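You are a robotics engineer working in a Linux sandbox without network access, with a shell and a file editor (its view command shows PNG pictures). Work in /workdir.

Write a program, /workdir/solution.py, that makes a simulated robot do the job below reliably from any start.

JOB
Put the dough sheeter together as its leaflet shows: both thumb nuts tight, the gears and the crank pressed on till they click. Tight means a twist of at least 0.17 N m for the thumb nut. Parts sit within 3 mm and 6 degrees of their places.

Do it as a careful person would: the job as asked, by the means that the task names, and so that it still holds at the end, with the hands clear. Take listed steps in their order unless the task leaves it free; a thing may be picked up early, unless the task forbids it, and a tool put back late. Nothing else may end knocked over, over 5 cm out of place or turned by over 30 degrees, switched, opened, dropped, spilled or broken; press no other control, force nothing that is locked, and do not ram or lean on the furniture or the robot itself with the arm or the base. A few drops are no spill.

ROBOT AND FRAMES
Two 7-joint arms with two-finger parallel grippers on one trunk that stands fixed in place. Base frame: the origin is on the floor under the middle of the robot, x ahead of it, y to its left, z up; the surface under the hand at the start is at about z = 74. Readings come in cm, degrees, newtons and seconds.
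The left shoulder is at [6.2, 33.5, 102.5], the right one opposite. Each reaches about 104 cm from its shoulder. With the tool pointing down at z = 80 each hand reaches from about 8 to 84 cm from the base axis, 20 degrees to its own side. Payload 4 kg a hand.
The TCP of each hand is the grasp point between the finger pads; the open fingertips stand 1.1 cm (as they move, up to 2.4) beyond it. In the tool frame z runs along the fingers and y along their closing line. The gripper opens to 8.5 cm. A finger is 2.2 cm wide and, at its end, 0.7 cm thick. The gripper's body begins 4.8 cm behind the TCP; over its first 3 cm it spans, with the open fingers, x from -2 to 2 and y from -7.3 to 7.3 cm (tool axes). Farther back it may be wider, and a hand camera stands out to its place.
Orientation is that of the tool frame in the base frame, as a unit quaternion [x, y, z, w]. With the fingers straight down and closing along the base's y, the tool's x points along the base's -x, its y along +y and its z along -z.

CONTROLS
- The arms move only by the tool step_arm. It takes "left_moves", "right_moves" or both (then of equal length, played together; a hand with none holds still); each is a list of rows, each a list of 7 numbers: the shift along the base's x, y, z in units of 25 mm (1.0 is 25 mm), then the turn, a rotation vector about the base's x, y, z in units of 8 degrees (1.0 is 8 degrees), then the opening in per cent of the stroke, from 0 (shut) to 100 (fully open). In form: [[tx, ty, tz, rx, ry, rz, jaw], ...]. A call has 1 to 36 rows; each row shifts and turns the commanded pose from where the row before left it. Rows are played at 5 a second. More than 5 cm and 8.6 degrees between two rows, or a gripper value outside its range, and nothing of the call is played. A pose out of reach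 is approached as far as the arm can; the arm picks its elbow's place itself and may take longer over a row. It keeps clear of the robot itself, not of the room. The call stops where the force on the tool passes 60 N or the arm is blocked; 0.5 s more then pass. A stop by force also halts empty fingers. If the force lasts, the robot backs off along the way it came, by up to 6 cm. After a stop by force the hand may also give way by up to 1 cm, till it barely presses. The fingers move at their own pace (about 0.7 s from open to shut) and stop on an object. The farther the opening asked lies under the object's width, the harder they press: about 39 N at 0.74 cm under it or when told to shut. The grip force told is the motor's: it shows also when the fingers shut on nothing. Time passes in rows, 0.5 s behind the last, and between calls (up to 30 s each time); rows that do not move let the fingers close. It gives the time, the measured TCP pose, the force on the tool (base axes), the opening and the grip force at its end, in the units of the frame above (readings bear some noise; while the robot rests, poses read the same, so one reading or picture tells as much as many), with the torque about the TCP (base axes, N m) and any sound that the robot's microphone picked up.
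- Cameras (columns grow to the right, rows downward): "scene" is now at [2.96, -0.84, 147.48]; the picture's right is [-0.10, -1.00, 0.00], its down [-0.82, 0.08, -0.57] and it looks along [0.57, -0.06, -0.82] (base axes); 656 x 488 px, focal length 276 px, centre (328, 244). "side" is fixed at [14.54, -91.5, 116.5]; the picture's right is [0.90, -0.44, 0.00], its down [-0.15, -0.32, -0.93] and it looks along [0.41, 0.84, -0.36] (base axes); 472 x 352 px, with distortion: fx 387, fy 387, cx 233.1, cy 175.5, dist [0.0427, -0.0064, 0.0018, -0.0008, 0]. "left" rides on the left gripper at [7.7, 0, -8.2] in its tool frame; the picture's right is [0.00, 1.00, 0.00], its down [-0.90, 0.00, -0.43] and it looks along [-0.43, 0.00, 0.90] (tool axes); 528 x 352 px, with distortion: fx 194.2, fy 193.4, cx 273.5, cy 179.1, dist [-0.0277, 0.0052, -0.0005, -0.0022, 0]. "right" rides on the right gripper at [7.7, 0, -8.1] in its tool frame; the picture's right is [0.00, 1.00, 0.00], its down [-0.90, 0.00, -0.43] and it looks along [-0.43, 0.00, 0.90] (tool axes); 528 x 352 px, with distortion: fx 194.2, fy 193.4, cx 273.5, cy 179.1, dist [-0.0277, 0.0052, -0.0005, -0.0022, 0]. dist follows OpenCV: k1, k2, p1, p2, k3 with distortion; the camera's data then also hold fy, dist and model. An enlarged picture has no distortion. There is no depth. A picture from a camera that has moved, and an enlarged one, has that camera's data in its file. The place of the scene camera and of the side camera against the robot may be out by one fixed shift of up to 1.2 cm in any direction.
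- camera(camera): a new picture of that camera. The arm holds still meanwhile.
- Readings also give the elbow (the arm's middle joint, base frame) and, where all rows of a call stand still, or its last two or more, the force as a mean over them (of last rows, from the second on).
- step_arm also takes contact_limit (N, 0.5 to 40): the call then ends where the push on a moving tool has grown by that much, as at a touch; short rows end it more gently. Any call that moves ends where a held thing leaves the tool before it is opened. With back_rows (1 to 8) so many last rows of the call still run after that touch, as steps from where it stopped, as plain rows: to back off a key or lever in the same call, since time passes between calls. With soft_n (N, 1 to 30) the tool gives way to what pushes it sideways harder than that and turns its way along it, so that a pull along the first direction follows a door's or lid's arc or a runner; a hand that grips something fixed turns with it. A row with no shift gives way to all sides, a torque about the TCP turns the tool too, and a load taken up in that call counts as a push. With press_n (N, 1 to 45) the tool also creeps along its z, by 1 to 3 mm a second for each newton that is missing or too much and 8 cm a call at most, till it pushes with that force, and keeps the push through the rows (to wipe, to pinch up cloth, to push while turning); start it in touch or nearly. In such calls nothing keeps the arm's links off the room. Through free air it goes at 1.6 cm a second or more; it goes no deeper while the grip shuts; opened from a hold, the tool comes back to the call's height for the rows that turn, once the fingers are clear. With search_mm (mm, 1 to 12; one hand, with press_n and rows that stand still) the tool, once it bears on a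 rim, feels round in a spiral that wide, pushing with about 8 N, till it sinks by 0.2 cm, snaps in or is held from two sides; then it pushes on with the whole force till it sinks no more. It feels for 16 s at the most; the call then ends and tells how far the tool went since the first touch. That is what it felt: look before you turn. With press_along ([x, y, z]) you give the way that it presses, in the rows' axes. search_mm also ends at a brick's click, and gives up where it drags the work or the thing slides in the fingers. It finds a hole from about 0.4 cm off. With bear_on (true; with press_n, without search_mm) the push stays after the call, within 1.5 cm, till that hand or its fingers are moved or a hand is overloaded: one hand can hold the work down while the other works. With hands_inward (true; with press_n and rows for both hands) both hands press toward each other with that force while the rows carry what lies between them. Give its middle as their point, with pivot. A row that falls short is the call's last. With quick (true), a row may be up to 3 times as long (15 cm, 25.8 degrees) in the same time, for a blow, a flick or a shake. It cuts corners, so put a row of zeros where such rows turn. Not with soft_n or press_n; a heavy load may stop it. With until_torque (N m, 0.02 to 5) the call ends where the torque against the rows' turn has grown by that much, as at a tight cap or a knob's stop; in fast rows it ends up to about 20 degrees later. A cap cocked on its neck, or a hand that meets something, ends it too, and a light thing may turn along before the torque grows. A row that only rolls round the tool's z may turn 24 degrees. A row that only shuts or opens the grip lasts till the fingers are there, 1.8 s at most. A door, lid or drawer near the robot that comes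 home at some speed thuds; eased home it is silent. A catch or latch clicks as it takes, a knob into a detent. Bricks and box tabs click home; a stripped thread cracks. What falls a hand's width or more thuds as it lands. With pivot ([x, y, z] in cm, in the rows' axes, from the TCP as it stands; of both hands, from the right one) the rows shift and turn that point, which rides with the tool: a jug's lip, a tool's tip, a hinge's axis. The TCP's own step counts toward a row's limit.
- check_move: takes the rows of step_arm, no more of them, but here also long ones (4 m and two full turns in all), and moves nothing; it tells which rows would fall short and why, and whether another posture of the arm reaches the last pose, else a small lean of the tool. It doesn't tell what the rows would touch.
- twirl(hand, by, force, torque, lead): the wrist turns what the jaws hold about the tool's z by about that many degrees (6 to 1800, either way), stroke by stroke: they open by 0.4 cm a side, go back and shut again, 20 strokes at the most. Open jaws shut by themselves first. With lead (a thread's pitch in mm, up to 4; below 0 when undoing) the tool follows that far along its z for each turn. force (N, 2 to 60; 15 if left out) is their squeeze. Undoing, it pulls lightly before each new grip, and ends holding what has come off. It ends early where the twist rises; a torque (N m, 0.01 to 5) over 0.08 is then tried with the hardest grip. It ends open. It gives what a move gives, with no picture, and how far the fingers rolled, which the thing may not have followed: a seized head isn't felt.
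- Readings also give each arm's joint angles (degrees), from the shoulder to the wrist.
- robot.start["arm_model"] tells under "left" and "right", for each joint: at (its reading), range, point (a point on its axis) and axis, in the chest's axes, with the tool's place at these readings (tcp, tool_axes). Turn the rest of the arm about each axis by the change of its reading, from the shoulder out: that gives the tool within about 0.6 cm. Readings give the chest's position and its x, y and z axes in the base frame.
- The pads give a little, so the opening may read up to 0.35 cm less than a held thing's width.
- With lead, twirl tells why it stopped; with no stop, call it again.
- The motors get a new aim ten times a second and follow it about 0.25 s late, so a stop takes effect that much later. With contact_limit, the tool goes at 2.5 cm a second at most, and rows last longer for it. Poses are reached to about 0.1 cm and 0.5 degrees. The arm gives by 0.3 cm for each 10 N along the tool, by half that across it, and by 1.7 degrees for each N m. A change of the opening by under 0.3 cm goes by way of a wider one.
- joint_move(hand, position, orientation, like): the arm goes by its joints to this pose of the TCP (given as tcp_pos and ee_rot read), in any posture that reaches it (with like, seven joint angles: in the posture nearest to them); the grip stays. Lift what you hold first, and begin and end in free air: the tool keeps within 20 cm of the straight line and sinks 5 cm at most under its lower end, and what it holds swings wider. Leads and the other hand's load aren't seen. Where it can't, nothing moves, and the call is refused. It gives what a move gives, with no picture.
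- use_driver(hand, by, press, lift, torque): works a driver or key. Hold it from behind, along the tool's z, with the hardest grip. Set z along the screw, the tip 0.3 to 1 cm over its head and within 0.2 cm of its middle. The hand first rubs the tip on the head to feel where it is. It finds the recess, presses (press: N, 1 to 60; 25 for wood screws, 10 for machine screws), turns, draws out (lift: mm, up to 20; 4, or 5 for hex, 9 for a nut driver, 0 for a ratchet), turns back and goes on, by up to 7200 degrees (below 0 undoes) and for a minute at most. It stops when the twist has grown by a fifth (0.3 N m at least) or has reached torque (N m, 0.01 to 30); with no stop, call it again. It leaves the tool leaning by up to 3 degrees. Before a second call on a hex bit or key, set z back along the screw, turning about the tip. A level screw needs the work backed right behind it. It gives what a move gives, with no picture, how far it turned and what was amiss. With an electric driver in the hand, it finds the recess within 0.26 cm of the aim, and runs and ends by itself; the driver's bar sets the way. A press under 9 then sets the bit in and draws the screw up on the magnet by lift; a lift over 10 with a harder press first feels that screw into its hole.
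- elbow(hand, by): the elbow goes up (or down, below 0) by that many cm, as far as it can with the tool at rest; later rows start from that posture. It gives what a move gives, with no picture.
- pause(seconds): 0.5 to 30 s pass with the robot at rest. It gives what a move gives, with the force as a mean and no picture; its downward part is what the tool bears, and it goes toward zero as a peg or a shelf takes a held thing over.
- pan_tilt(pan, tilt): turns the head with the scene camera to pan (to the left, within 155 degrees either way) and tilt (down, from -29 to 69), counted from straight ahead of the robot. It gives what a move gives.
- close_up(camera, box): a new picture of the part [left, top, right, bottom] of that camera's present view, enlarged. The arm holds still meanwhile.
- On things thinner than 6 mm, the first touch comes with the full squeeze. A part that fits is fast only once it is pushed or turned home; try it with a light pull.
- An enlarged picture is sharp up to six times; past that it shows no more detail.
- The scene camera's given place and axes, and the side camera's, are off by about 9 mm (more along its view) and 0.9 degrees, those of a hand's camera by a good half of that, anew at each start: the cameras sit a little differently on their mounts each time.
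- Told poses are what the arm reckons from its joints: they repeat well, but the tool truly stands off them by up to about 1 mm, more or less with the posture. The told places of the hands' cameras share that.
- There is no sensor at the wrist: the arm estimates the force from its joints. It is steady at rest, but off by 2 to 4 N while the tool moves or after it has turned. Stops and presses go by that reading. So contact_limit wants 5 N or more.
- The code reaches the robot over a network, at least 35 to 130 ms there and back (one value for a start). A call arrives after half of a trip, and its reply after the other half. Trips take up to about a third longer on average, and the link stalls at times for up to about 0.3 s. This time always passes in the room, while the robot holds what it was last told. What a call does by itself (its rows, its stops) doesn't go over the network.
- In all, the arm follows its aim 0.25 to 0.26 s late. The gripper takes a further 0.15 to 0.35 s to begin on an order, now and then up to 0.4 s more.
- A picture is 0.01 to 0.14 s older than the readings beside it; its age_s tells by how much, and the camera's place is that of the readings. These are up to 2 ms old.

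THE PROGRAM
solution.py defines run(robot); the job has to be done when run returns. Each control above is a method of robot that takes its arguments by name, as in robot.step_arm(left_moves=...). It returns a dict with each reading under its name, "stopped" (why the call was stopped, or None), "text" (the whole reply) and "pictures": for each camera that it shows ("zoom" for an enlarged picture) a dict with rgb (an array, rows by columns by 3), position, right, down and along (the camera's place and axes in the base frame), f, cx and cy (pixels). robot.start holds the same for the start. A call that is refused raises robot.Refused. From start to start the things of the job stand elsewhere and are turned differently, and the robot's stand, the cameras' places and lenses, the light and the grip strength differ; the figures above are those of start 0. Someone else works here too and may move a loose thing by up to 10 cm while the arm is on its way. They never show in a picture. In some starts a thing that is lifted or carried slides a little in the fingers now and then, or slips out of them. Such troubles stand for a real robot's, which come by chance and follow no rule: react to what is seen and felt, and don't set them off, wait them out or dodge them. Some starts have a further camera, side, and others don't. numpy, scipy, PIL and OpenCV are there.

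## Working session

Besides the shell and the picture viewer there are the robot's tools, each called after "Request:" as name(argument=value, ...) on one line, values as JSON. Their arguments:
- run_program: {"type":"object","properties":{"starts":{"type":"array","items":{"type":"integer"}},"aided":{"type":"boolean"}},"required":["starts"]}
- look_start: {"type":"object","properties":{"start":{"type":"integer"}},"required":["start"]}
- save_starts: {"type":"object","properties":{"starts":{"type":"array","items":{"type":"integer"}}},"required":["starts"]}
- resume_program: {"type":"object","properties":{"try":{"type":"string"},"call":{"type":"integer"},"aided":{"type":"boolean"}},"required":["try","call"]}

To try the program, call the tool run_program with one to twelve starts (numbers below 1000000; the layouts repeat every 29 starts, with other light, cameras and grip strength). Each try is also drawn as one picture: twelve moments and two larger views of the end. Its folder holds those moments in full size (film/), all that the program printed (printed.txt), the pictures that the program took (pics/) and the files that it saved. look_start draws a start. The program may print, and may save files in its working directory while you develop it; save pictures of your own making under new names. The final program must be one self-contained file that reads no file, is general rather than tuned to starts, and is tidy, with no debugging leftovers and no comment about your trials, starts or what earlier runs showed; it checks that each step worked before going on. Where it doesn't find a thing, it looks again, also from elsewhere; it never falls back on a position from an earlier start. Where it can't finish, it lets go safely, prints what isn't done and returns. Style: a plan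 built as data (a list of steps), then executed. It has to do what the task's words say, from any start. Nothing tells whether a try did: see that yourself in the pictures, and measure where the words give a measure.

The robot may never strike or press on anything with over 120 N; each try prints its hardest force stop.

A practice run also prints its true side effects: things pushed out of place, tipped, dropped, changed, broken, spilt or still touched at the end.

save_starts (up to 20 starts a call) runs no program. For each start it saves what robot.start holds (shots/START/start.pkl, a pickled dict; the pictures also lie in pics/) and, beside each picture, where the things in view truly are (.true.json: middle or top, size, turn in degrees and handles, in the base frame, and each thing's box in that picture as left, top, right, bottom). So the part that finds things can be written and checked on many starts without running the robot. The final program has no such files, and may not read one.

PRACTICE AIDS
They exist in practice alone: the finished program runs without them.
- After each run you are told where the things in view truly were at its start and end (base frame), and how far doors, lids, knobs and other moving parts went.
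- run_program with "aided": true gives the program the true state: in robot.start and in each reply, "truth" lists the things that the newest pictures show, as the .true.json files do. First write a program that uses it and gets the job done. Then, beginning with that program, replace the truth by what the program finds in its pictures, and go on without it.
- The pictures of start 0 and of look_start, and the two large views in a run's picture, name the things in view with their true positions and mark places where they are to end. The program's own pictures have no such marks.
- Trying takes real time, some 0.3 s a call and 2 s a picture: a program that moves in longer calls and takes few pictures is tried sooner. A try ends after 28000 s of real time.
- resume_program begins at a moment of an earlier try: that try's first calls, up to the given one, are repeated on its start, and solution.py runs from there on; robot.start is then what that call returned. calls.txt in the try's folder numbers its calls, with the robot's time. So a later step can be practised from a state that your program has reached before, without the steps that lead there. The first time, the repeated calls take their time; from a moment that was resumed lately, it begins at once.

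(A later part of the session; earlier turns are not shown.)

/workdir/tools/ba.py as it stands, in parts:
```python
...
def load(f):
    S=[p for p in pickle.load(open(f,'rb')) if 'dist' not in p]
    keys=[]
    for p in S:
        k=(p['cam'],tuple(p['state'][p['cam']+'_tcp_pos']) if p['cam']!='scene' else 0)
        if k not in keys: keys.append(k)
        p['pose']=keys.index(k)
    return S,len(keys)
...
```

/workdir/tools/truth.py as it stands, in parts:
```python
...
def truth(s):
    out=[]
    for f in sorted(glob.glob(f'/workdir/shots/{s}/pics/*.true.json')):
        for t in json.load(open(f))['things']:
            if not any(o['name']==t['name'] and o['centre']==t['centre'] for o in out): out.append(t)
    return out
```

```bash
cd /workdir && cat src/50_arm.py src/60_route.py src/80_plan.py
```

```text
# ---------------------------------------------------------------------------
# The robot's build
# ---------------------------------------------------------------------------

HANDS = ("left", "right")
STROKE = 8.5
DOWN = turn(180 * Y)
CAMERA_MOUNT = shift(7.7, 0, -8.1) @ turn(-25.5 * Y) @ turn(90 * Z)

# The left arm; the right one is its mirror image.
SHOULDER = np.array([6.0, 33.0, 102.5])
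UPPER_ARM, FOREARM, WRIST = 42.08, 31.45, 30.95
JOINT_RANGE = np.array([(-150, 150), (-60, 110), (-90, 90), (14, 142), (-160, 160), (-113, 113), (-168, 168)])
MIRROR = {"left": np.eye(4), "right": np.diag([1.0, -1, 1, 1])}


def fingertip(opening):
    """How far the fingertips stand beyond the TCP."""
    return math.sqrt(5.75 ** 2 - (opening / 2 - 0.57) ** 2) - 3.3


def finger_solids(opening):
    y, z = opening / 2, fingertip(opening)
    knee, high = 6.4 + 0.14 * opening, -5.9 + 0.27 * opening
    return mirrored(1, [
        box(1.1, (y, y + 0.7), (z - 3.75, z)),
        box(0.7, (y + 0.7, y + 1.3), (z - 3.75, z - 0.6)),
        prism(0, 1.5, [(y + 0.7, z - 3), (y + 1.5, z - 3), (y + 3.2, z - 4.3), (y + 3.2, z - 5.6), (y, z - 5.6)]),
        prism(0, 1.6, [(y + 1, z - 5.6), (y + 3.1, z - 5.2), (knee, high), (knee - 0.4, -9.5), (3, -10)]),
        prism(0, 2.05, [(y, z - 3.8), (y + 1.5, z - 3.8), (2.4, -8), (0.5, -8)])]) + [box(2, 3.9, (-8, -4.8))]


@functools.cache
def fingers_shape(opening):
    return Shape([], bulk=finger_solids(opening))


@functools.cache
def hand_shape(opening):
    """The gripper with its camera and the wrist, in the tool's frame."""
    return Shape(finger_solids(opening) + [
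        lathe(2, (0, 0), [(-7.6, 3.4), (-9.5, 4.1), (-15, 4.1)], 12), box((-5.8, -3), 2.2, (-12.3, -8)),
        box((3, 10.2), 1.7, (-12, -7.7)), box((0, 8.3), 5.2, (-17.5, -13.7)),
        lathe(2, (0, 0), [(-15, 4.9), (-36, 4.9)], 12)], spacing=0.4)


def joints_for(hand, tools):
    """Joint angles, with the elbow up, for an array of tool poses."""
    tools = MIRROR[hand] @ np.asarray(tools) @ MIRROR[hand]
    x, y, z = np.moveaxis(tools[..., :3, 3] - WRIST * tools[..., :3, 2] - SHOULDER, -1, 0)
    out, swing = np.hypot(x, y), np.arctan2(y, x)
    bend = np.arccos(np.clip((out ** 2 + z ** 2 - UPPER_ARM ** 2 - FOREARM ** 2)
                             / (2 * UPPER_ARM * FOREARM), -1, 1))
    lean = np.arctan2(out, z) - np.arctan2(FOREARM * np.sin(bend), UPPER_ARM + FOREARM * np.cos(bend))
    forearm = Rotation.from_euler("ZY", np.c_[swing.ravel(), (lean + bend).ravel()]).inv()
    rest = forearm.as_matrix().reshape(*x.shape, 3, 3) @ tools[..., :3, :3]
    way = np.where(rest[..., 0, 2] < -0.5 * abs(rest[..., 1, 2]), -1, 1)
    return np.degrees(np.stack([
        -swing, lean, 0 * x, bend, np.arctan2(way * rest[..., 1, 2], way * rest[..., 0, 2]),
        way * np.arccos(np.clip(rest[..., 2, 2], -1, 1)),
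        np.arctan2(-way * rest[..., 2, 1], way * rest[..., 2, 0])], axis=-1))


def arm_at(hand, joints):
    """The elbow's place and the tool's pose at these joint angles."""
    a, b, c, d, e, f, g = joints
    elbow = pose(SHOULDER) @ turn(-a * Z) @ turn(b * Y) @ shift(z=UPPER_ARM) @ turn(c * Z)
    tool = (elbow @ turn(d * Y) @ shift(z=FOREARM) @ turn(e * Z) @ turn(f * Y)
            @ shift(z=WRIST) @ turn((g + 180) * Z))
    return (MIRROR[hand] @ elbow)[:3, 3], MIRROR[hand] @ tool @ MIRROR[hand]


def leeway(hand, tools):
    """How many degrees the tightest joint has left; below zero the pose is out of reach."""
    joints = joints_for(hand, tools)
    return np.minimum(joints - JOINT_RANGE[:, 0], JOINT_RANGE[:, 1] - joints).min(-1)


def followable(hand, path):
    """Whether the arm can go along these poses without taking another posture."""
    jumps = abs(np.diff(joints_for(hand, path), axis=0))
    return leeway(hand, path).min() > 0 and jumps.max(initial=0) < 40


# ---------------------------------------------------------------------------
# Planning how to carry a part
# ---------------------------------------------------------------------------

CLEAR_HEIGHT = TABLE + 20.5
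LEAST_GAP = 0.12
STEEPEST_TILT = 62
BLOCKER_COST = 20


@dataclass
class Grasp:
    pose: np.ndarray        # of the tool, in the part's frame
    width: float
    cost: float


@dataclass
class Berth:
    """Where a part is taken from or brought to: equivalent poses, and the straight way out."""
    poses: list
    way: np.ndarray = field(default_factory=lambda: 3 * Z)
    mates: tuple = ()       # the things that the part is meant to touch on that way


@dataclass
class Visit:
    """How a hand calls at a berth. Both paths lead from the berth up into free air."""
    cost: float
    pose: np.ndarray = None
    opening: float = 0.0
    empty: list = None
    loaded: list = None
    blockers: list = field(default_factory=list)


@dataclass
class Route:
    cost: float
    hand: str
    grasp: Grasp
    visits: list

    @property
    def blockers(self):
        return [thing for visit in self.visits for thing in visit.blockers]


def gap(shape, path, thing, cap=1.0):
    """The least distance, up to cap, between a thing and a shape that goes along a path."""
    other = thing.kind.shape
    path = inverse(thing.pose) @ np.asarray(path).reshape(-1, 4, 4)
    axes, places = path[:, :3, :3], path[:, None, :3, 3]
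    near = shape.clearance(((other.middle - places) @ axes)[:, 0], other.radius + 2 * cap) < other.radius + cap
    if not near.any():
        return cap
    axes, places = axes[near], places[near]
    return min(other.clearance((shape.feelers @ axes.swapaxes(1, 2) + places).reshape(-1, 3), cap).min(),
               shape.clearance(((other.feelers - places) @ axes).reshape(-1, 3), cap).min())


def lowest(shape, where):
    return (shape.vertices @ where[2, :3]).min() + where[2, 3]


def between(start, end, stride=2.0, angle=8.0):
    """Poses on the straight way from start (left out) to end."""
    length, turned = distance(start, end)
    count = max(1, math.ceil(length / stride), math.ceil(turned / angle))
    return [start @ nudge(difference(start, end) * k / count) for k in range(1, count + 1)]


@functools.cache
def grasps(kind):
    found = []
    for grip, pitch in itertools.product(kind.grips, range(-180, 180, 15)):
        level = turn((heading(grip.axis) - 90) * Z) @ DOWN
        for rank, depth in enumerate(grip.depths):
            tool = pose(grip.point) @ turn(pitch * grip.axis) @ level @ shift(z=depth - fingertip(grip.width))
            if gap(hand_shape(grip.width + 0.1), tool @ shift(z=0.08), Thing(kind, np.eye(4))) > 0.02:
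                found += [Grasp(tool @ flip, grip.width, grip.cost + 0.8 * rank) for flip in about(Z, 2)]
    return found


def climb(hand, tool, load=None):
    """Poses that lead up into free air, leaning outward where the arm's reach asks for it."""
    path = []
    while (min(lowest(fingers_shape(2), tool), lowest(load[0], tool @ load[1]) if load else math.inf)
           < CLEAR_HEIGHT):
        tool = shift(z=2) @ tool
        outward = unit((tool[:3, 3] - apply(MIRROR[hand], SHOULDER)) * [1, 1, 0])
        for _ in range(5):
            if leeway(hand, tool) < 1:
                tool = turn_about(tool[:3, 3], 2 * np.cross(outward, Z)) @ tool
        path.append(tool)
    return path


def strain(hand, tools):
    """The cost of holding the tool so: it rises with tilt, and near the joints' ends."""
    tilt = np.degrees(np.arccos(np.clip(-tools[..., 2, 2], -1, 1)))
    spare = leeway(hand, tools)
    cost = (tilt / 22) ** 2 + np.maximum(1 - spare / 20, 0) ** 2
    return np.where((spare > 0) & (tilt < STEEPEST_TILT), cost, np.inf)


def visit(hand, kind, grasp, where, berth, things):
    """Work out the paths to and from one pose of a berth, and what they cost."""
    tool, load, failed = where @ grasp.pose, (kind.shape, inverse(grasp.pose)), Visit(math.inf)
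    openings = [round(min(grasp.width + extra, STROKE), 1) for extra in (1.5, 0.7)]
    if lowest(hand_shape(openings[1]), tool) < TABLE + 0.15:
        return failed
    things = sorted(things, key=lambda thing: np.linalg.norm(thing.middle - tool[:3, 3]) - thing.kind.shape.radius)
    if any(not thing.loose and gap(hand_shape(openings[1]), tool, thing) < LEAST_GAP for thing in things):
        return failed
    room = [min(gap(hand_shape(opening), tool, thing) for thing in things) for opening in openings]
    opening = openings[int(room[0] < min(0.5, room[1] - 0.1))]
    empty = [tool] + between(tool, tool @ shift(z=-8), 1.4)
    empty += climb(hand, empty[-1])
    if not followable(hand, empty):
        return failed
    best = failed
    for way in [berth.way] + [4 * Z - 8 * tool[:3, 2]] * (not berth.mates and bool(tool[2, 2] > -0.95)):
        loaded = [tool] + between(tool, pose(way) @ tool, 1.4)
        loaded += climb(hand, loaded[-1], load)
        if not followable(hand, loaded):
            continue
        carried = np.array(loaded) @ load[1]
        leaning = carried[abs(carried[:, :3, :3] - where[:3, :3]).max((1, 2)) > 1e-3]
        result, least = Visit(0.0, where, opening, empty, loaded), 1.0
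        for thing in things:
            space = gap(hand_shape(opening), empty + loaded[1:], thing)
            if thing in berth.mates:
                hits = gap(kind.shape, leaning, thing) < 0.3
            else:
                hits = gap(kind.shape, carried[0 if berth.mates else 1:], thing) < (0.3 if berth.mates else -0.1)
            if space >= LEAST_GAP and not hits:
                least = min(least, space)
            elif thing.loose:
                result.blockers.append(thing)
            else:
                break
        else:
            result.cost = 4 * (1 - least) ** 2 + BLOCKER_COST * len(result.blockers) + (way is not berth.way)
            best = min(best, result, key=lambda option: option.cost)
            if not result.blockers:
                break
    return best


def best_route(kind, berths, things, hand_costs, limit=math.inf):
    """The cheapest grasp that serves at all the berths, or None."""
    options = []
    held = np.array([grasp.pose for grasp in grasps(kind)])
    for hand, hand_cost in hand_costs.items():
        strains = [strain(hand, np.array(berth.poses) @ held[:, None]) for berth in berths]
        options += [(hand_cost + grasp.cost + sum(row.min() for row in rows), hand, grasp, rows)
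                    for grasp, *rows in zip(grasps(kind), *strains)]
    best = None
    for cost, hand, grasp, rows in sorted(options, key=lambda option: option[0]):
        if cost >= limit:
            break
        visits = []
        for berth, row in zip(berths, rows):
            cost -= row.min()
            chosen = Visit(limit - cost)
            for k in np.argsort(row):
                if row[k] >= chosen.cost - 0.3:
                    break
                option = visit(hand, kind, grasp, berth.poses[k], berth, things)
                option.cost += row[k]
                chosen = min(chosen, option, key=lambda entry: entry.cost)
            if chosen.pose is None:
                break
            cost += chosen.cost
            visits.append(chosen)
        else:
            best, limit = Route(cost, hand, grasp, visits), cost - 0.3
    return best


# ---------------------------------------------------------------------------
# The job, in the leaflet's order
# ---------------------------------------------------------------------------

@dataclass(eq=False)
class Step:
    """Fit one part. seat and way are in the frame's axes; the part comes in from seat + way."""
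    text: str
    kind: Kind
    seat: tuple
    way: np.ndarray
    finish: str = "rest"    # "rest", "screw" or "click"
    spins: bool = False     # it may go on turned any way about its shaft


PLAN = [
    Step("lay the scraper in the base's channel", SCRAPER, (0, 0, 1.45), 2.5 * Z),
    Step("lay the steel roller in the lower slots", STEEL_ROLLER, (0, 0, 7.2), 3.5 * Z),
    Step("slide a bearing block in at the gear end", BLOCK, (9.8, 0, 8.2), 7.5 * Z),
    Step("slide a bearing block in at the far end", BLOCK, (-9.8, 0, 8.2), 7.5 * Z),
    Step("lay the blue roller on the blocks", BLUE_ROLLER, (0, 0, 11.46), 5 * Z),
    Step("set a feed shelf on the pins of the studs' side", SHELF, (0, 6, 8.58), 2.2 * Z),
    Step("set a feed shelf on the pins of the other side", SHELF, (0, -6, 8.58), 2.2 * Z),
    Step("set a bearing cap on the gear end", CAP, (9.8, 0, 12.26), 4.5 * Z),
    Step("set a bearing cap on the far end", CAP, (-9.8, 0, 12.26), 4.5 * Z),
    Step("lay the tie bar over the studs", TIE_BAR, (0, 2.7, 15.27), 3.8 * Z),
    Step("screw a thumb nut tight at the gear end", NUT, (9.8, 2.7, 16.07), 3 * Z, "screw"),
    Step("screw a thumb nut tight at the far end", NUT, (-9.8, 2.7, 16.07), 3 * Z, "screw"),
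    Step("press the brass gear on the steel roller", BRASS_GEAR, (11.7, 0, 7.2), 4.8 * X, "click"),
    Step("press the black gear on the blue roller", BLACK_GEAR, (11.7, 0, 11.46), 2.6 * X, "click"),
    Step("stand the gear guard in its pocket", GUARD, (12.05, 0, 4.0), 10.7 * Z),
    Step("press the crank on the steel roller", CRANK, (13.28, 0, 7.2), 2.8 * X, "click", spins=True),
]
```

```bash
cd /workdir && cat tools/core.py tools/tplan.py tools/tfind.py tools/mosaic.py tools/truth.py tools/log.sh; cat dev/base.py dev/exp.py; ls runs data view | head -150
```

```text
import glob,sys,pickle,time
sys.path.insert(0,'/workdir/tools')
for _f in sorted(glob.glob('/workdir/src/*.py')): exec(compile(open(_f).read(),_f,'exec'))
from ortho import pack
np.set_printoptions(precision=3,suppress=True,linewidth=200)
def draw(sightings,scale=1,flip=False,label='',view=None):
    v=view or sightings[0].view; im=cv2.resize(v.rgb[:,:,::-1],None,fx=scale,fy=scale,interpolation=cv2.INTER_CUBIC)
    for s in sightings:
        s.search(0.12); m=s.matches(0.05)[1]
        for p,k in zip(s.pixels,m):
            q=((p+0.5)*scale-0.5)
            cv2.circle(im,tuple(int(a) for a in np.round(q*16)),10,(0,255,0) if k>0.25 else (255,0,255),-1,cv2.LINE_AA,4)
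    if flip: im=im[::-1,::-1].copy()
    cv2.putText(im,label,(5,16),0,0.5,(255,0,0),2)
    return im
import os; os.environ['OMP_NUM_THREADS']=os.environ['OPENBLAS_NUM_THREADS']='1'
import sys; sys.path.insert(0,'/workdir/tools')
from core import *
from truth import truth
TN={'frame':'sheeter frame','scraper':'roller scraper'}
def world(s):
    K={k.name:k for k in KINDS}; T=truth(s)
    W=[Thing(K[n],w) for n,w in pickle.load(open('/workdir/data/found%d.pkl'%s,'rb'))]
    offs=[]
    for k in KINDS:
        tt=[t for t in T if t['name']==TN.get(k.name,k.name)]
        for t in tt:
            c=[w for w in W if w.kind is k and np.linalg.norm(w.middle-t['centre'])<4]
            if c:
                d=t['centre']-c[0].middle; offs.append((c[0].middle,d)); c[0].pose=pose(d)@c[0].pose; c[0].ok=1
            else:
                w=Thing(k,pose(t['centre'])@turn(Z*t['yaw'])@pose(-k.shape.middle)); w.ok=1; W.append(w); c=[w]
            if t['tilt']==0 and k not in(BLACK_GEAR,BRASS_GEAR): c[0].pose=pose(t['centre'])@turn(Z*(t['yaw'] if k is FRAME else heading(c[0].pose[:,0])))@pose(-k.shape.middle)
        if len(tt)==k.count: W=[w for w in W if w.kind is not k or hasattr(w,'ok')]
    for w in W:
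        if not hasattr(w,'ok'):
            wt=np.array([1/(25+np.sum((p-w.middle)**2)) for p,d in offs]); d=wt@np.array([d for p,d in offs])/wt.sum()
            w.pose=shift(d[0],d[1],TABLE-lowest(w.kind.shape,w.pose)-.05)@w.pose
    return W
def berth(step,W):
    f=[t for t in W if t.kind is FRAME][0]
    return Berth([f.pose@pose(step.seat)@s for s in (about(X,12) if step.spins else step.kind.symmetries)],f.pose[:3,:3]@step.way,[f]+[t for t in W if t.seat is not None])
def one(s):
    W=world(s); out=[]; t0=time.time()
    for st in PLAN:
        b=berth(st,W); rs=[]
        for th in W:
            if th.kind is st.kind and th.loose:
                r=best_route(st.kind,[b,Berth([th.pose@x for x in st.kind.symmetries])],[t for t in W if t is not th],{'left':0,'right':0})
                rs.append((r.cost if r else 999,r,th))
        c,r,th=min(rs,key=lambda x:x[0])
        if r: out.append('%s%.0f'%(r.hand[0],r.cost)+''.join('['+t.kind.name.split()[-1]+']' for t in r.blockers))
        else:
            O=[t for t in W if t is not th]
            out.append('<%s:%s%s>'%(st.kind.name.split()[-1],'' if best_route(st.kind,[b],O,{'left':0,'right':0}) else 'SEAT','' if best_route(st.kind,[Berth([th.pose@x for x in st.kind.symmetries])],O,{'left':0,'right':0}) else 'PICK'))
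        if st.finish=='screw' and max(leeway(h,np.array(b.poses)@shift(z=4)@DOWN).max() for h in HANDS)<0: out.append('!TURN')
        th.pose=b.poses[0]; th.seat=pose(st.seat)
    print('%2d'%s,' '.join(out),'%.0fs'%(time.time()-t0),flush=True)
if __name__=='__main__':
    import multiprocessing as mp
    with mp.Pool(2) as p: p.map(one,[int(a) for a in sys.argv[1:]] or range(29),1)
import os; os.environ['OMP_NUM_THREADS']=os.environ['OPENBLAS_NUM_THREADS']='1'
import sys; sys.path.insert(0,'/workdir/tools')
from core import *
cv2.setNumThreads(1)
from mosaic import full
from truth import truth
def cam(p): return pose(p['position'],Rotation.from_matrix(np.c_[p['right'],p['down'],p['along']]).as_matrix())
TN={'frame':'sheeter frame','scraper':'roller scraper'}
def one(s):
    m=full(s); v=View(m,Belief(cam(m)),Belief(np.eye(4),[.9]*3+[.4]*3)); T=truth(s); t=time.time()
    S=Search(v); known=[]; out=[]; off=0
    for k in KINDS:
        r=S.find(k,known,(18,-66),(100 if k is LEAFLET else 88,66),k.count)
        for i in range(k.count):
            if i>=len(r): out.append('--  '); continue
            merit,w=r[i]; e=' '
            th=Thing(k,w)
            if k is FRAME:
                b=Belief(pose([*w[:2,3],74])@turn(Z*heading(w[:,0])),(2,2,0,0,0,5)); l=known[0].pose; l=Belief(pose([*l[:2,3],74])@turn(Z*heading(l[:,0])),(2,2,0,0,0,5)); fit([Sighting(v,k.shape,[b]),Sighting(v,LEAFLET.shape,[l])],[b,l,v.mount],(1.2,.6,.25,.12)); th.pose=b.pose; known[0].pose=l.pose
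                off=th.middle-[x['centre'] for x in T if x['name']=='sheeter frame'][0]; off[2]=0
            d=[np.linalg.norm((th.middle-off-x['centre'])) for x in T if x['name']==TN.get(k.name,k.name)]
            if d and min(d)>1.5 and len(d)==k.count: e='*' if min(d)>3 else '+'
            if merit>.3: known.append(th)
            out.append('%2.0f%s '%(100*merit,e))
    print('%2d'%s,''.join(out),'%.0fs'%(time.time()-t),flush=True)
    pickle.dump([(t.kind.name,pose(-off)@t.pose) for t in known],open('/workdir/data/found%d.pkl'%s,'wb'))
    im=draw([Sighting(v,t.kind.shape,[Belief(t.pose)]) for t in known]); cv2.imwrite('/workdir/view/found%d.png'%s,im)
if __name__=='__main__':
    import multiprocessing as mp
    print('   lea fra lid blu ste gua div grk crk rrk scr she she tie cap cap cra bla bra blo blo nut nut')
    with mp.Pool(2) as p: p.map(one,[int(a) for a in sys.argv[1:]] or range(29),1)
import glob,pickle,cv2,numpy as np
def survey(s):
    f=glob.glob('/workdir/runs/01[567]_start%d/survey.pkl'%s)[0]
    return pickle.load(open(f,'rb'))
def stitch(tiles):
    f=tiles[0]['f']
    lo=np.min([[-t['cx'],-t['cy']] for t in tiles],0); hi=np.max([[t['rgb'].shape[1]-t['cx'],t['rgb'].shape[0]-t['cy']] for t in tiles],0)
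    W,H=np.round(hi-lo).astype(int); im=np.zeros((H,W,3),np.uint8)
    for t in tiles:
        x,y=np.round(-np.array([t['cx'],t['cy']])-lo).astype(int); h,w=t['rgb'].shape[:2]; im[y:y+h,x:x+w]=t['rgb']
    return dict(tiles[0],rgb=im,cx=-lo[0],cy=-lo[1])
if __name__=='__main__':
    o=survey(9)
    for t in o: print({k:(v.shape if k=='rgb' else v) for k,v in t.items()})
    for s in range(29):
        m=stitch(survey(s)[1:]); cv2.imwrite('/workdir/data/mosaic%d.png'%s,m['rgb'][:,:,::-1])
def full(s):
    o=survey(s); m=stitch(o[1:]); w=o[0]
    big=cv2.resize(w['rgb'],None,fx=4,fy=4,interpolation=cv2.INTER_CUBIC); big[80:80+1464]=m['rgb']
    top=int(m['cy']+80-0.47*m['f']); bot=int(m['cy']+80+0.52*m['f'])
    return dict(m,rgb=big[top:bot].copy(),cy=m['cy']+80-top)
import json,glob
def truth(s):
    out=[]
    for f in sorted(glob.glob(f'/workdir/shots/{s}/pics/*.true.json')):
        for t in json.load(open(f))['things']:
            if not any(o['name']==t['name'] and o['centre']==t['centre'] for o in out): out.append(t)
    return out
#!/bin/bash
d=$(ls -d /workdir/runs/* | tail -1); [ -n "$1" ] && d=$(ls -d /workdir/runs/$1*)
grep -v '^shot' $d/printed.txt | sed 's/ j \[[^]]*\]//; s/: the force on the tool changed.*got//' | cut -c1-300
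import numpy as np, time, pickle, os
from scipy.spatial.transform import Rotation as Ro
np.set_printoptions(precision=3,suppress=True,linewidth=200)
def unit(v): v=np.asarray(v,float); return v/np.linalg.norm(v)
def rot(axis,deg): return Ro.from_rotvec(unit(axis)*np.radians(deg)).as_matrix()
X,Y,Z=np.eye(3)
DOWN=np.diag([-1.,1,-1])
def down(yaw=0): return rot(Z,yaw)@DOWN
class Bot:
    def __init__(s,robot):
        s.r=robot; s.s=dict(robot.start); s.jaw={'left':100,'right':100}; s.shots=[]
    def call(s,name,**k):
        t=time.time()
        r=getattr(s.r,name)(**k); s.s.update(r); s.last=r; s.dt=time.time()-t
        return r
    def pose(s,h): return np.array(s.s[h+'_tcp_pos']),Ro.from_quat(s.s[h+'_ee_rot']).as_matrix()
    def rows(s,h,p,R,step=4.5,turn=8.):
        p0,R0=s.pose(h)
        if p is None: p=p0
        if R is None: R=R0
        d=np.asarray(p)-p0; w=np.degrees(Ro.from_matrix(R@R0.T).as_rotvec())
        n=int(max(1,np.ceil(np.linalg.norm(d)/step),np.ceil(np.linalg.norm(w)/turn)))
        return [[*map(float,d/n/2.5),*map(float,w/n/8),s.jaw[h]]]*n
    def move(s,h,p=None,R=None,jaw=None,step=4.5,say=True,**k):
        if jaw is not None: s.jaw[h]=float(jaw)
        rows=s.rows(h,p,R,step)
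        for i in range(0,len(rows),36):
            r=s.call('step_arm',**{h+'_moves':rows[i:i+36]},**k)
            if r['stopped']: break
        q,Q=s.pose(h)
        if say: print('move',h,q,'err',q-p if p is not None else '',np.degrees(Ro.from_matrix(Q@R.T).as_rotvec()) if R is not None else '','F',r[h+'_wrist_force'],'w',r[h+'_grip_width'],'j',r[h+'_joint angles'],r['stopped'] or '','t',r['time'],'dt %.1f'%s.dt)
        return r
    def shot(s,cam,target=None,zoom=1,tag=''):
        if target is None and zoom==1:
            r=s.call('camera',camera=cam); p=r['pictures'][cam]
        else:
            c=s.r.start['pictures'][cam] if cam in s.r.start.get('pictures',{}) else CAM[cam]
            H,W=(352,528) if cam in('left','right') else (488,656)
            if cam in('left','right'):
                q,Q=s.pose(cam); C=Q@CAMR; o=q+Q@CAMP
            else:
                C=np.c_[c['right'],c['down'],c['along']]; o=np.array(c['position'])
            v=C.T@(np.asarray(target)-o); u=np.array([c['cx'],c['cy']])+c['f']*v[:2]/v[2]
            hw=np.array([W,H])/zoom/2; u=np.clip(u,hw,[W,H]-hw)
            r=s.call('close_up',camera=cam,box=[float(a) for a in (*(u-hw),*(u+hw))]); p=r['pictures']['zoom']
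        p=dict(p); p['cam']=cam; p['tag']=tag; p['state']={k:v for k,v in s.s.items() if k not in('pictures','text')}
        s.shots.append(p)
        print('shot',len(s.shots)-1,cam,tag,p['f'],p['rgb'].shape,'dt %.1f'%s.dt)
        return p
    def save(s): pickle.dump(s.shots,open('shots.pkl','wb'))
CAMP=np.array([7.7,0,-8.15]); a=np.radians(25.55)
CAMR=np.c_[[0,1,0],[-np.cos(a),0,-np.sin(a)],[-np.sin(a),0,np.cos(a)]]
def viewpose(target,yaw,pitch,dist,up=12):
    """camera looks at target; pitch 0 = straight down, + = looking along heading yaw"""
    R=rot(Z,yaw)@rot(Y,-(pitch+up-25.55))@DOWN
    d=rot(Z,yaw)@np.array([np.sin(np.radians(pitch)),0,-np.cos(np.radians(pitch))])
    return np.asarray(target)-d*dist-R@CAMP,R
def rodr(a,t):
    K=np.array([[0,-a[2],a[1]],[a[2],0,-a[0]],[-a[1],a[0],0]])
    return np.eye(3)+np.sin(t)*K+(1-np.cos(t))*K@K
class Kin:
    def __init__(s,start,h):
        m=start['arm_model'][h]; c=np.array(start['chest position'])
        s.at=np.array(m['at']); s.lim=np.array(m['range']); s.pt=np.array(m['point'])+c; s.ax=np.array([unit(a) for a in m['axis']])
        s.tcp=np.array(m['tcp'])+c; s.R=Ro.from_matrix(np.array(m['tool_axes']).T).as_matrix(); s.sg=1 if h=='left' else -1
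    def fk(s,q):
        R=np.eye(3); t=np.zeros(3); P=[];A=[]
        for i in range(7):
            P.append(R@s.pt[i]+t); A.append(R@s.ax[i])
            Q=rodr(s.ax[i],np.radians(q[i]-s.at[i])); t=t+R@(s.pt[i]-Q@s.pt[i]); R=R@Q
        return R@s.tcp+t,R@s.R,np.array(P),np.array(A)
    def ik(s,p,R,j3=0):
        d=p-31*R[:,2]-s.pt[1]; hd=np.degrees(np.arctan2(d[1],d[0])); yaw=np.degrees(np.arctan2(-R[0,1],R[1,1]))
        q=np.array([-s.sg*hd,30,j3,80,0,70,s.sg*((hd-yaw)%360-180)])
        free=[0,1,3,4,5,6]
        for it in range(60):
            t,Q,P,A=s.fk(q); e=np.r_[p-t,30*Ro.from_matrix(R@Q.T).as_rotvec()]
            if np.linalg.norm(e)<0.01: break
            J=np.r_[np.cross(A,t-P).T,30*A.T][:,free]
            dq=np.linalg.solve(J.T@J+4*np.eye(6),J.T@e); dq*=min(1,0.4/np.abs(dq).max()); q[free]+=np.degrees(dq)
        else: return None
        q=(q+180)%360-180
        return q
    def best(s,p,R):
        o=[]
        for j3 in (0,-25,25,-50,50,-80,80,-110,110):
            q=s.ik(p,R,j3)
            if q is not None:
                m=min((q-s.lim[:,0]).min(),(s.lim[:,1]-q).min())
                if m>3: return q
def jmove(b,h,p,R):
    q=Kin(b.r.start,h).best(np.asarray(p,float),R)
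    if q is None: print('no ik',h,p); return False
    try: r=b.call('joint_move',hand=h,position=[float(a) for a in p],orientation=[float(a) for a in Ro.from_matrix(R).as_quat()],like=[float(a) for a in q])
    except b.r.Refused as e: print('refused',e); return False
    print('jmove',h,b.pose(h)[0]-p,q,r[h+'_joint angles'],r['stopped'],r['time'],'dt %.1f'%b.dt)
    return True
def things(robot,name): return [t for t in robot.start['truth'] if t['name']==name]
def P(p=(0,0,0),R=np.eye(3)):
    T=np.eye(4);T[:3,:3]=R;T[:3,3]=p;return T
def at(x,y,yaw,z=74): return P((x,y,z),rot(Z,yaw))
FR=at(44.18,3.995,-99.24)
def tip(w): return 1.1+np.sqrt(5.75**2-(w/2-0.57)**2)-4.4
def jaw(w): return float(np.clip(w/8.5*100,0,100))
def up(T,d): return P((0,0,d))@T
def mv(b,h,T,**k): return b.move(h,T[:3,3],T[:3,:3],**k)
def jm(b,h,T): return jmove(b,h,T[:3,3],T[:3,:3])
def cur(b,h): return P(*b.pose(h))
def loc(b,h,G): 
    T=np.linalg.inv(FR)@cur(b,h)@np.linalg.inv(G); return T[:3,3]
def grip(b,h,w):
    b.jaw[h]=jaw(w); r=b.call('step_arm',**{h+'_moves':[[0]*6+[b.jaw[h]]]*3}); print(' grip',w,r[h+'_grip_width'],r[h+'_gripper_force'],r[h+'_wrist_force'],r[h+'_torque'],r[h+'_tcp_pos'],r['stopped'],r.get('sound')); return r
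def truth(b,*names):
    r=b.call('camera',camera='scene')
    for t in r['truth']:
        if t['name'] in names: print('   TRUE',t['name'],t['centre'],(np.linalg.inv(FR)@np.r_[t['centre'],1])[:3],t['yaw'],t['tilt'],t['foot_top_z'],{k:v for k,v in t.items() if k not in('name','centre','yaw','tilt','foot_top_z','size','box')})
def pick(b,h,T,G,w,zs=100):
    T=T@G; jm(b,h,up(T,zs-T[2,3])); mv(b,h,up(T,5),jaw=jaw(w+1.6),say=False); mv(b,h,T,step=1.5); grip(b,h,0); mv(b,h,up(T,3),step=1,say=False); mv(b,h,up(T,zs-T[2,3]))
    b.shot(h,tag='held'); b.shot(h,b.pose(h)[0],2)
def place(b,h,S,G,w,rise,zs=100,lim=8):
    T=FR@S@G; jm(b,h,up(T,zs-T[2,3])); mv(b,h,up(T,rise),step=2); b.shot(h,tag='hover')
    r=mv(b,h,up(T,-0.5),step=0.3,contact_limit=lim); print('  seat',loc(b,h,G),'want',S[:3,3],r.get('sound')); b.shot(h,tag='seat')
    grip(b,h,w+1); mv(b,h,up(T,zs-T[2,3]),step=2,say=False)
def park(b,h): jmove(b,h,[30,60 if h=='left' else -60,105],down(-90 if h=='left' else 90))
def resume(robot):
    s0=pickle.load(open('/workdir/shots/9/start.pkl','rb'))
    st=dict(s0); st.update({k:v for k,v in robot.start.items() if k!='pictures'}); robot.start.update(st)
    b=Bot(robot); b.call('pause',seconds=0.5)
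    for h in b.jaw: b.jaw[h]=0 if b.s[h+'_gripper_force']>10 else jaw(b.s[h+'_grip_width'])
    return b
def brief(r,h): return {k:v for k,v in r.items() if k not in ('text','truth','pictures','chest position','chest axes','head pan, tilt','time') and not k.startswith('left') and not k.startswith('right')}
data:
ba2.txt
found0.pkl
found1.pkl
found10.pkl
found11.pkl
found12.pkl
found13.pkl
found14.pkl
found15.pkl
found16.pkl
found17.pkl
found18.pkl
found19.pkl
found2.pkl
found20.pkl
found21.pkl
found22.pkl
found23.pkl
found24.pkl
found25.pkl
found26.pkl
found27.pkl
found28.pkl
found3.pkl
found4.pkl
found5.pkl
found6.pkl
found7.pkl
found8.pkl
found9.pkl
frame9.pkl
mosaic0.png
mosaic1.png
mosaic10.png
mosaic11.png
mosaic12.png
mosaic13.png
mosaic14.png
mosaic15.png
mosaic16.png
mosaic17.png
mosaic18.png
mosaic19.png
mosaic2.png
mosaic20.png
mosaic21.png
mosaic22.png
mosaic23.png
mosaic24.png
mosaic25.png
mosaic26.png
mosaic27.png
mosaic28.png
mosaic3.png
mosaic4.png
mosaic5.png
mosaic6.png
mosaic7.png
mosaic8.png
mosaic9.png
mounts9.pkl
parts9.pkl

runs:
003_start0
004_start9
005_start9
006_start9
007_start9
008_start9
009_start9
010_start9
011_start9
012_start9
013_start9
014_start9
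015_start0
015_start1
015_start10
015_start11
015_start2
015_start3
015_start4
015_start5
015_start6
015_start7
015_start8
015_start9
016_start12
016_start13
016_start14
016_start15
016_start16
016_start17
016_start18
016_start19
016_start20
016_start21
016_start22
016_start23
017_start24
017_start25
017_start26
017_start27
017_start28
018_start9

view:
a.png
b.png
c.png
found0.png
found1.png
found10.png
found11.png
found12.png
found13.png
found14.png
found15.png
found16.png
found17.png
found18.png
found19.png
found2.png
found20.png
found21.png
found22.png
found23.png
found24.png
found25.png
found26.png
found27.png
found28.png
found3.png
found4.png
found5.png
found6.png
found7.png
found8.png
found9.png
```

```bash
cd /workdir && ls shots/0 shots/0/pics; python3 -c "
import json,glob
for f in sorted(glob.glob('shots/0/pics/*scene.true.json'))[:1]:
    d=json.load(open(f)); print(json.dumps(d)[:5000])
"
```

```text
shots/0:
pics
start.pkl

shots/0/pics:
000_left.json
000_left.png
000_left.true.json
000_right.json
000_right.png
000_right.true.json
000_scene.json
000_scene.png
000_scene.true.json
000_side.json
000_side.png
000_side.true.json
{"time_s": 0.0, "things": [{"name": "sheeter frame", "centre": [54.0, -8.3, 82.9], "size": [24.8, 17.6, 17.8], "yaw": -2.0, "tilt": 0, "foot_top_z": [74.0, 91.8], "box": [306, 187, 368, 280]}, {"name": "roller scraper", "centre": [42.0, 37.3, 75.8], "size": [16.0, 2.2, 3.7], "yaw": 27.0, "tilt": 0, "foot_top_z": [74.0, 77.7], "box": [171, 265, 196, 315]}, {"name": "steel roller", "centre": [52.5, 15.5, 76.5], "size": [4.0, 4.0, 25.7], "yaw": -90.0, "tilt": 90, "foot_top_z": [74.5, 78.5], "box": [250, 219, 267, 290]}, {"name": "blue roller", "centre": [51.3, 22.5, 76.5], "size": [4.0, 4.0, 23.2], "yaw": -90.0, "tilt": 90, "foot_top_z":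 [74.5, 78.5], "box": [226, 226, 245, 292]}, {"name": "bearing block", "centre": [31.3, -13.9, 75.8], "size": [2.0, 3.2, 3.7], "yaw": -113.0, "tilt": 0, "foot_top_z": [74.0, 77.7], "box": [359, 300, 370, 318]}, {"name": "bearing cap", "centre": [33.7, 0.0, 76.4], "size": [2.0, 7.2, 4.4], "yaw": -170.0, "tilt": 10, "foot_top_z": [73.5, 79.2], "box": [299, 297, 327, 310]}, {"name": "feed shelf", "centre": [47.8, -30.8, 75.0], "size": [16.4, 7.0, 2.0], "yaw": -10.0, "tilt": 0, "foot_top_z": [74.0, 76.0], "box": [396, 232, 423, 281]}, {"name": "bearing block", "centre": [37.9, -19.3, 75.8], "size": [2.0, 3.2, 3.7], "yaw": 143.0, "tilt": 0, "foot_top_z": [74.0, 77.7], "box": [372, 278, 387, 294]}, {"name": "bearing cap", "centre": [29.2, 0.3, 76.2], "size": [2.0, 7.2, 4.4], "yaw": 1.0, "tilt": 0, "foot_top_z": [74.0, 78.4], "box": [299, 314, 326, 326]}, {"name": "feed shelf", "centre": [37.8, -42.8, 75.0], "size": [16.4, 7.0, 2.0], "yaw": -7.0, "tilt": 0, "foot_top_z": [74.0, 76.0], "box": [440, 255, 478, 309]}, {"name": "tie bar", "centre": [38.1, 27.7, 75.1], "size": [21.8, 2.0, 2.2], "yaw": -3.0, "tilt": 0, "foot_top_z": [74.0, 76.2], "box": [202, 267, 226, 340]}, {"name": "gear guard", "centre": [74.3, -42.7, 80.2], "size": [1.9, 5.8, 12.4], "yaw": -133.0, "tilt": 0, "foot_top_z": [74.0, 86.4], "box": [416, 166, 436, 201]}, {"name": "thumb nut", "centre": [44.3, -21.6, 74.9], "size": [2.4, 2.4, 1.9], "yaw": 162.0, "tilt": 0, "foot_top_z": [74.0, 75.9], "box": [378, 263, 387, 271]}, {"name": "thumb nut", "centre": [32.6, -28.0, 74.9], "size": [2.4, 2.4, 1.9], "yaw": 17.0, "tilt": 0, "foot_top_z": [74.0, 75.9], "box": [409, 296, 418, 306]}, {"name": "brass gear", "centre": [61.6, -22.6, 76.5], "size": [4.2, 4.2, 1.2], "yaw": -180.0, "tilt": 90, "foot_top_z": [74.3, 78.8], "box":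 [372, 214, 379, 227]}, {"name": "black gear", "centre": [61.6, -27.4, 76.5], "size": [4.2, 4.2, 1.2], "yaw": -180.0, "tilt": 90, "foot_top_z": [74.3, 78.8], "box": [386, 213, 393, 226]}]}
```

View /workdir/start0/pics/000_scene.png

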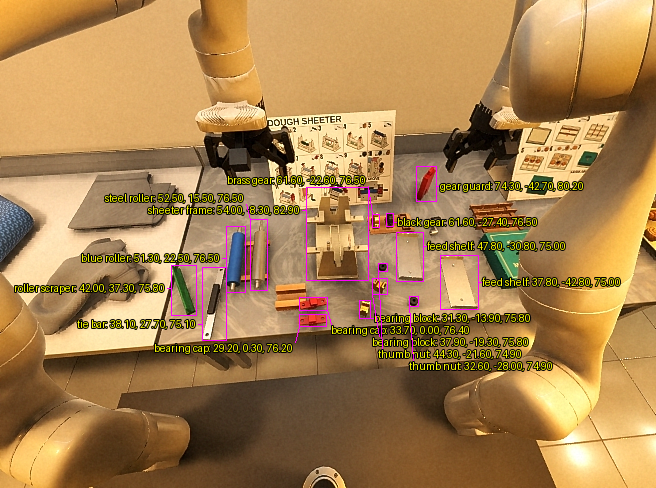

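```bash
cd /workdir && python3 -c "
import cv2,numpy as np
a=[cv2.imread('data/mosaic%d.png'%s) for s in (0,10)]
print(a[0].shape)
a=[cv2.resize(x[200:1300,400:2200],None,fx=0.6,fy=0.6,interpolation=cv2.INTER_AREA) for x in a]
cv2.imwrite('view/a.png',np.vstack(a))
"; cat /tmp/tplan.txt | sort -n; python3 - <<'E'
import sys; sys.path.insert(0,'/workdir/tools')
from truth import truth
for s in range(29):
    t=[x for x in truth(s) if x['name']=='sheeter frame'][0]; print(s,t['centre'][:2],t['yaw'],end=' | ')
E
```

```text
(1464, 2624, 3)
 0 l1 l1 r2 l2 l1 r3 r3 r0 l1 r0 r0 l0 <gear:SEAT> r6 <guard:SEAT> r2 21s
 1 l1 l2 r2 r2 l0 l3 r22[guard] r0 l2 l3 r2 !TURN l0 r4 r4 r13 <crank:> 17s
 2 l1 l3 l2 r6 l0 l3 r3 l0 l4 l0 l0 l0 r4 r4 <guard:> <crank:PICK> 14s
 3 l1 l2 l2 l2 l0 l3 l3 r0 r2 l0 l0 l1 r4 r3 l4 r1 14s
 4 l1 l1 l2 r3 l0 r3 r3 r0 l3 l0 l0 l0 r4 r3 r4 r1 12s
 5 l1 l24[roller] l2 l3 l1 r3 l3 l0 l0 l0 l0 l0 r4 r3 l4 r1 18s
 6 l1 l25[roller] l2 l3 l0 l3 l3 l0 l1 l0 l0 l0 r4 r4 r4 r1 16s
 7 l2 l3 l2 l2 l0 r3 r3 l0 l1 l0 l0 r1 r4 r3 r4 r1 16s
 8 r1 l4 l2 l8 l0 l3 r3 l0 <cap:> l0 r0 l1 r5 r4 r4 r1 22s
 9 l1 l5 l2 l2 l0 l3 r3 r3 l3 l0 l0 l0 l4 r4 r4 r1 21s
10 l1 l1 l12 l2 l0 l3 r3 l5 l0 l0 l3 !TURN r2 <gear:SEAT> <gear:SEAT> <guard:SEAT> <crank:SEATPICK> 15s
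11 r1 l3 l2 l8 l0 l3 r3 l2 l3 l0 l0 l0 r4 r3 <guard:> r1 16s
12 l1 r5 r2 r2 l0 l3 l3 l0 r1 l0 r0 r1 r4 r4 r4 r1 20s
13 l1 l2 l2 r2 l0 l3 r3 r0 l0 l0 r1 r1 r5 r3 r4 r1 16s
14 l1 l5 r2 l2 l0 l3 l2 l0 l1 l0 l0 l0 l5 l4 r4 r1 16s
15 l1 l2 l2 l2 l0 r3 l3 l0 l0 r0 r0 l0 r5 r4 r4 r1 12s
16 l1 l1 r2 l9 l0 l3 r3 r0 l0 l0 r0 r1 r24[guard] r4 r4 r1 26s
17 l1 l1 l2 l6 l0 l3 r3 l0 l5 l1 l1 r3 !TURN r5 r4 r4 r1 15s
18 l1 l3 r2 l3 l0 l3 l3 l0 l6 l0 l0 l0 r24[guard] r4 l4 r1 30s
19 l1 l1 r2 l2 l0 r3 r3 l0 r2 r0 l0 l1 r6 r6 r6 r1 20s
20 l1 l1 r2 l2 l0 l3 r3 r0 l0 l0 l1 l0 r4 r4 r4 r1 8s
21 l1 l1 l2 l2 l0 l3 l3 l0 l1 l0 l0 l0 r4 r3 <guard:> r1 15s
22 l2 l1 r2 r2 l0 l3 l2 r0 l3 l0 l0 l0 r4 r3 l4 r1 12s
23 l1 l2 l2 l2 l1 l3 l3 l0 l13 l0 r0 l0 l4 r3 r4 r1 15s
24 l1 l3 r2 l2 l0 l3 r3 l0 l2 l0 l0 l0 r4 r3 l4 r1 14s
25 l2 l1 l2 r2 l0 l3 l3 l0 l1 l0 l0 l0 r4 r3 <guard:> r1 11s
26 l2 l2 l2 r13 l0 r3 l3 r0 l1 l0 l0 r0 r4 r4 r4 r1 15s
27 l1 l1 l2 l2 l0 r3 l3 r0 l1 l0 l0 r0 l5 r3 r4 r1 14s
28 l1 l25[roller] r2 l3 l0 r3 l2 l0 l2 l0 l0 l0 r4 r4 <guard:PICK> r1 21s
0 [54.0, -8.3] -2.0 | 1 [65.7, 2.3] -78.0 | 2 [56.3, 11.4] -81.0 | 3 [51.8, 13.3] -98.0 | 4 [57.0, 1.3] -96.0 | 5 [53.4, 13.0] -88.0 | 6 [58.1, 18.4] -94.0 | 7 [52.2, 7.1] -96.0 | 8 [45.5, -2.3] -92.0 | 9 [44.0, 2.8] -99.0 | 10 [69.5, 15.5] 3.0 | 11 [57.5, 7.0] -88.0 | 12 [51.8, 8.4] -81.0 | 13 [57.8, -3.1] -90.0 | 14 [54.7, 13.0] -86.0 | 15 [58.1, 2.4] -86.0 | 16 [61.5, 0.9] -79.0 | 17 [64.1, 3.5] -180.0 | 18 [53.2, 16.8] -90.0 | 19 [50.9, -6.5] 98.0 | 20 [63.9, 4.4] -82.0 | 21 [51.4, 12.3] -99.0 | 22 [51.8, 7.9] -93.0 | 23 [49.6, 17.4] -78.0 | 24 [55.6, 12.2] -89.0 | 25 [53.4, 11.8] -90.0 | 26 [51.0, 1.6] -88.0 | 27 [46.9, -3.9] -90.0 | 28 [52.5, 8.7] -91.0 | 
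```

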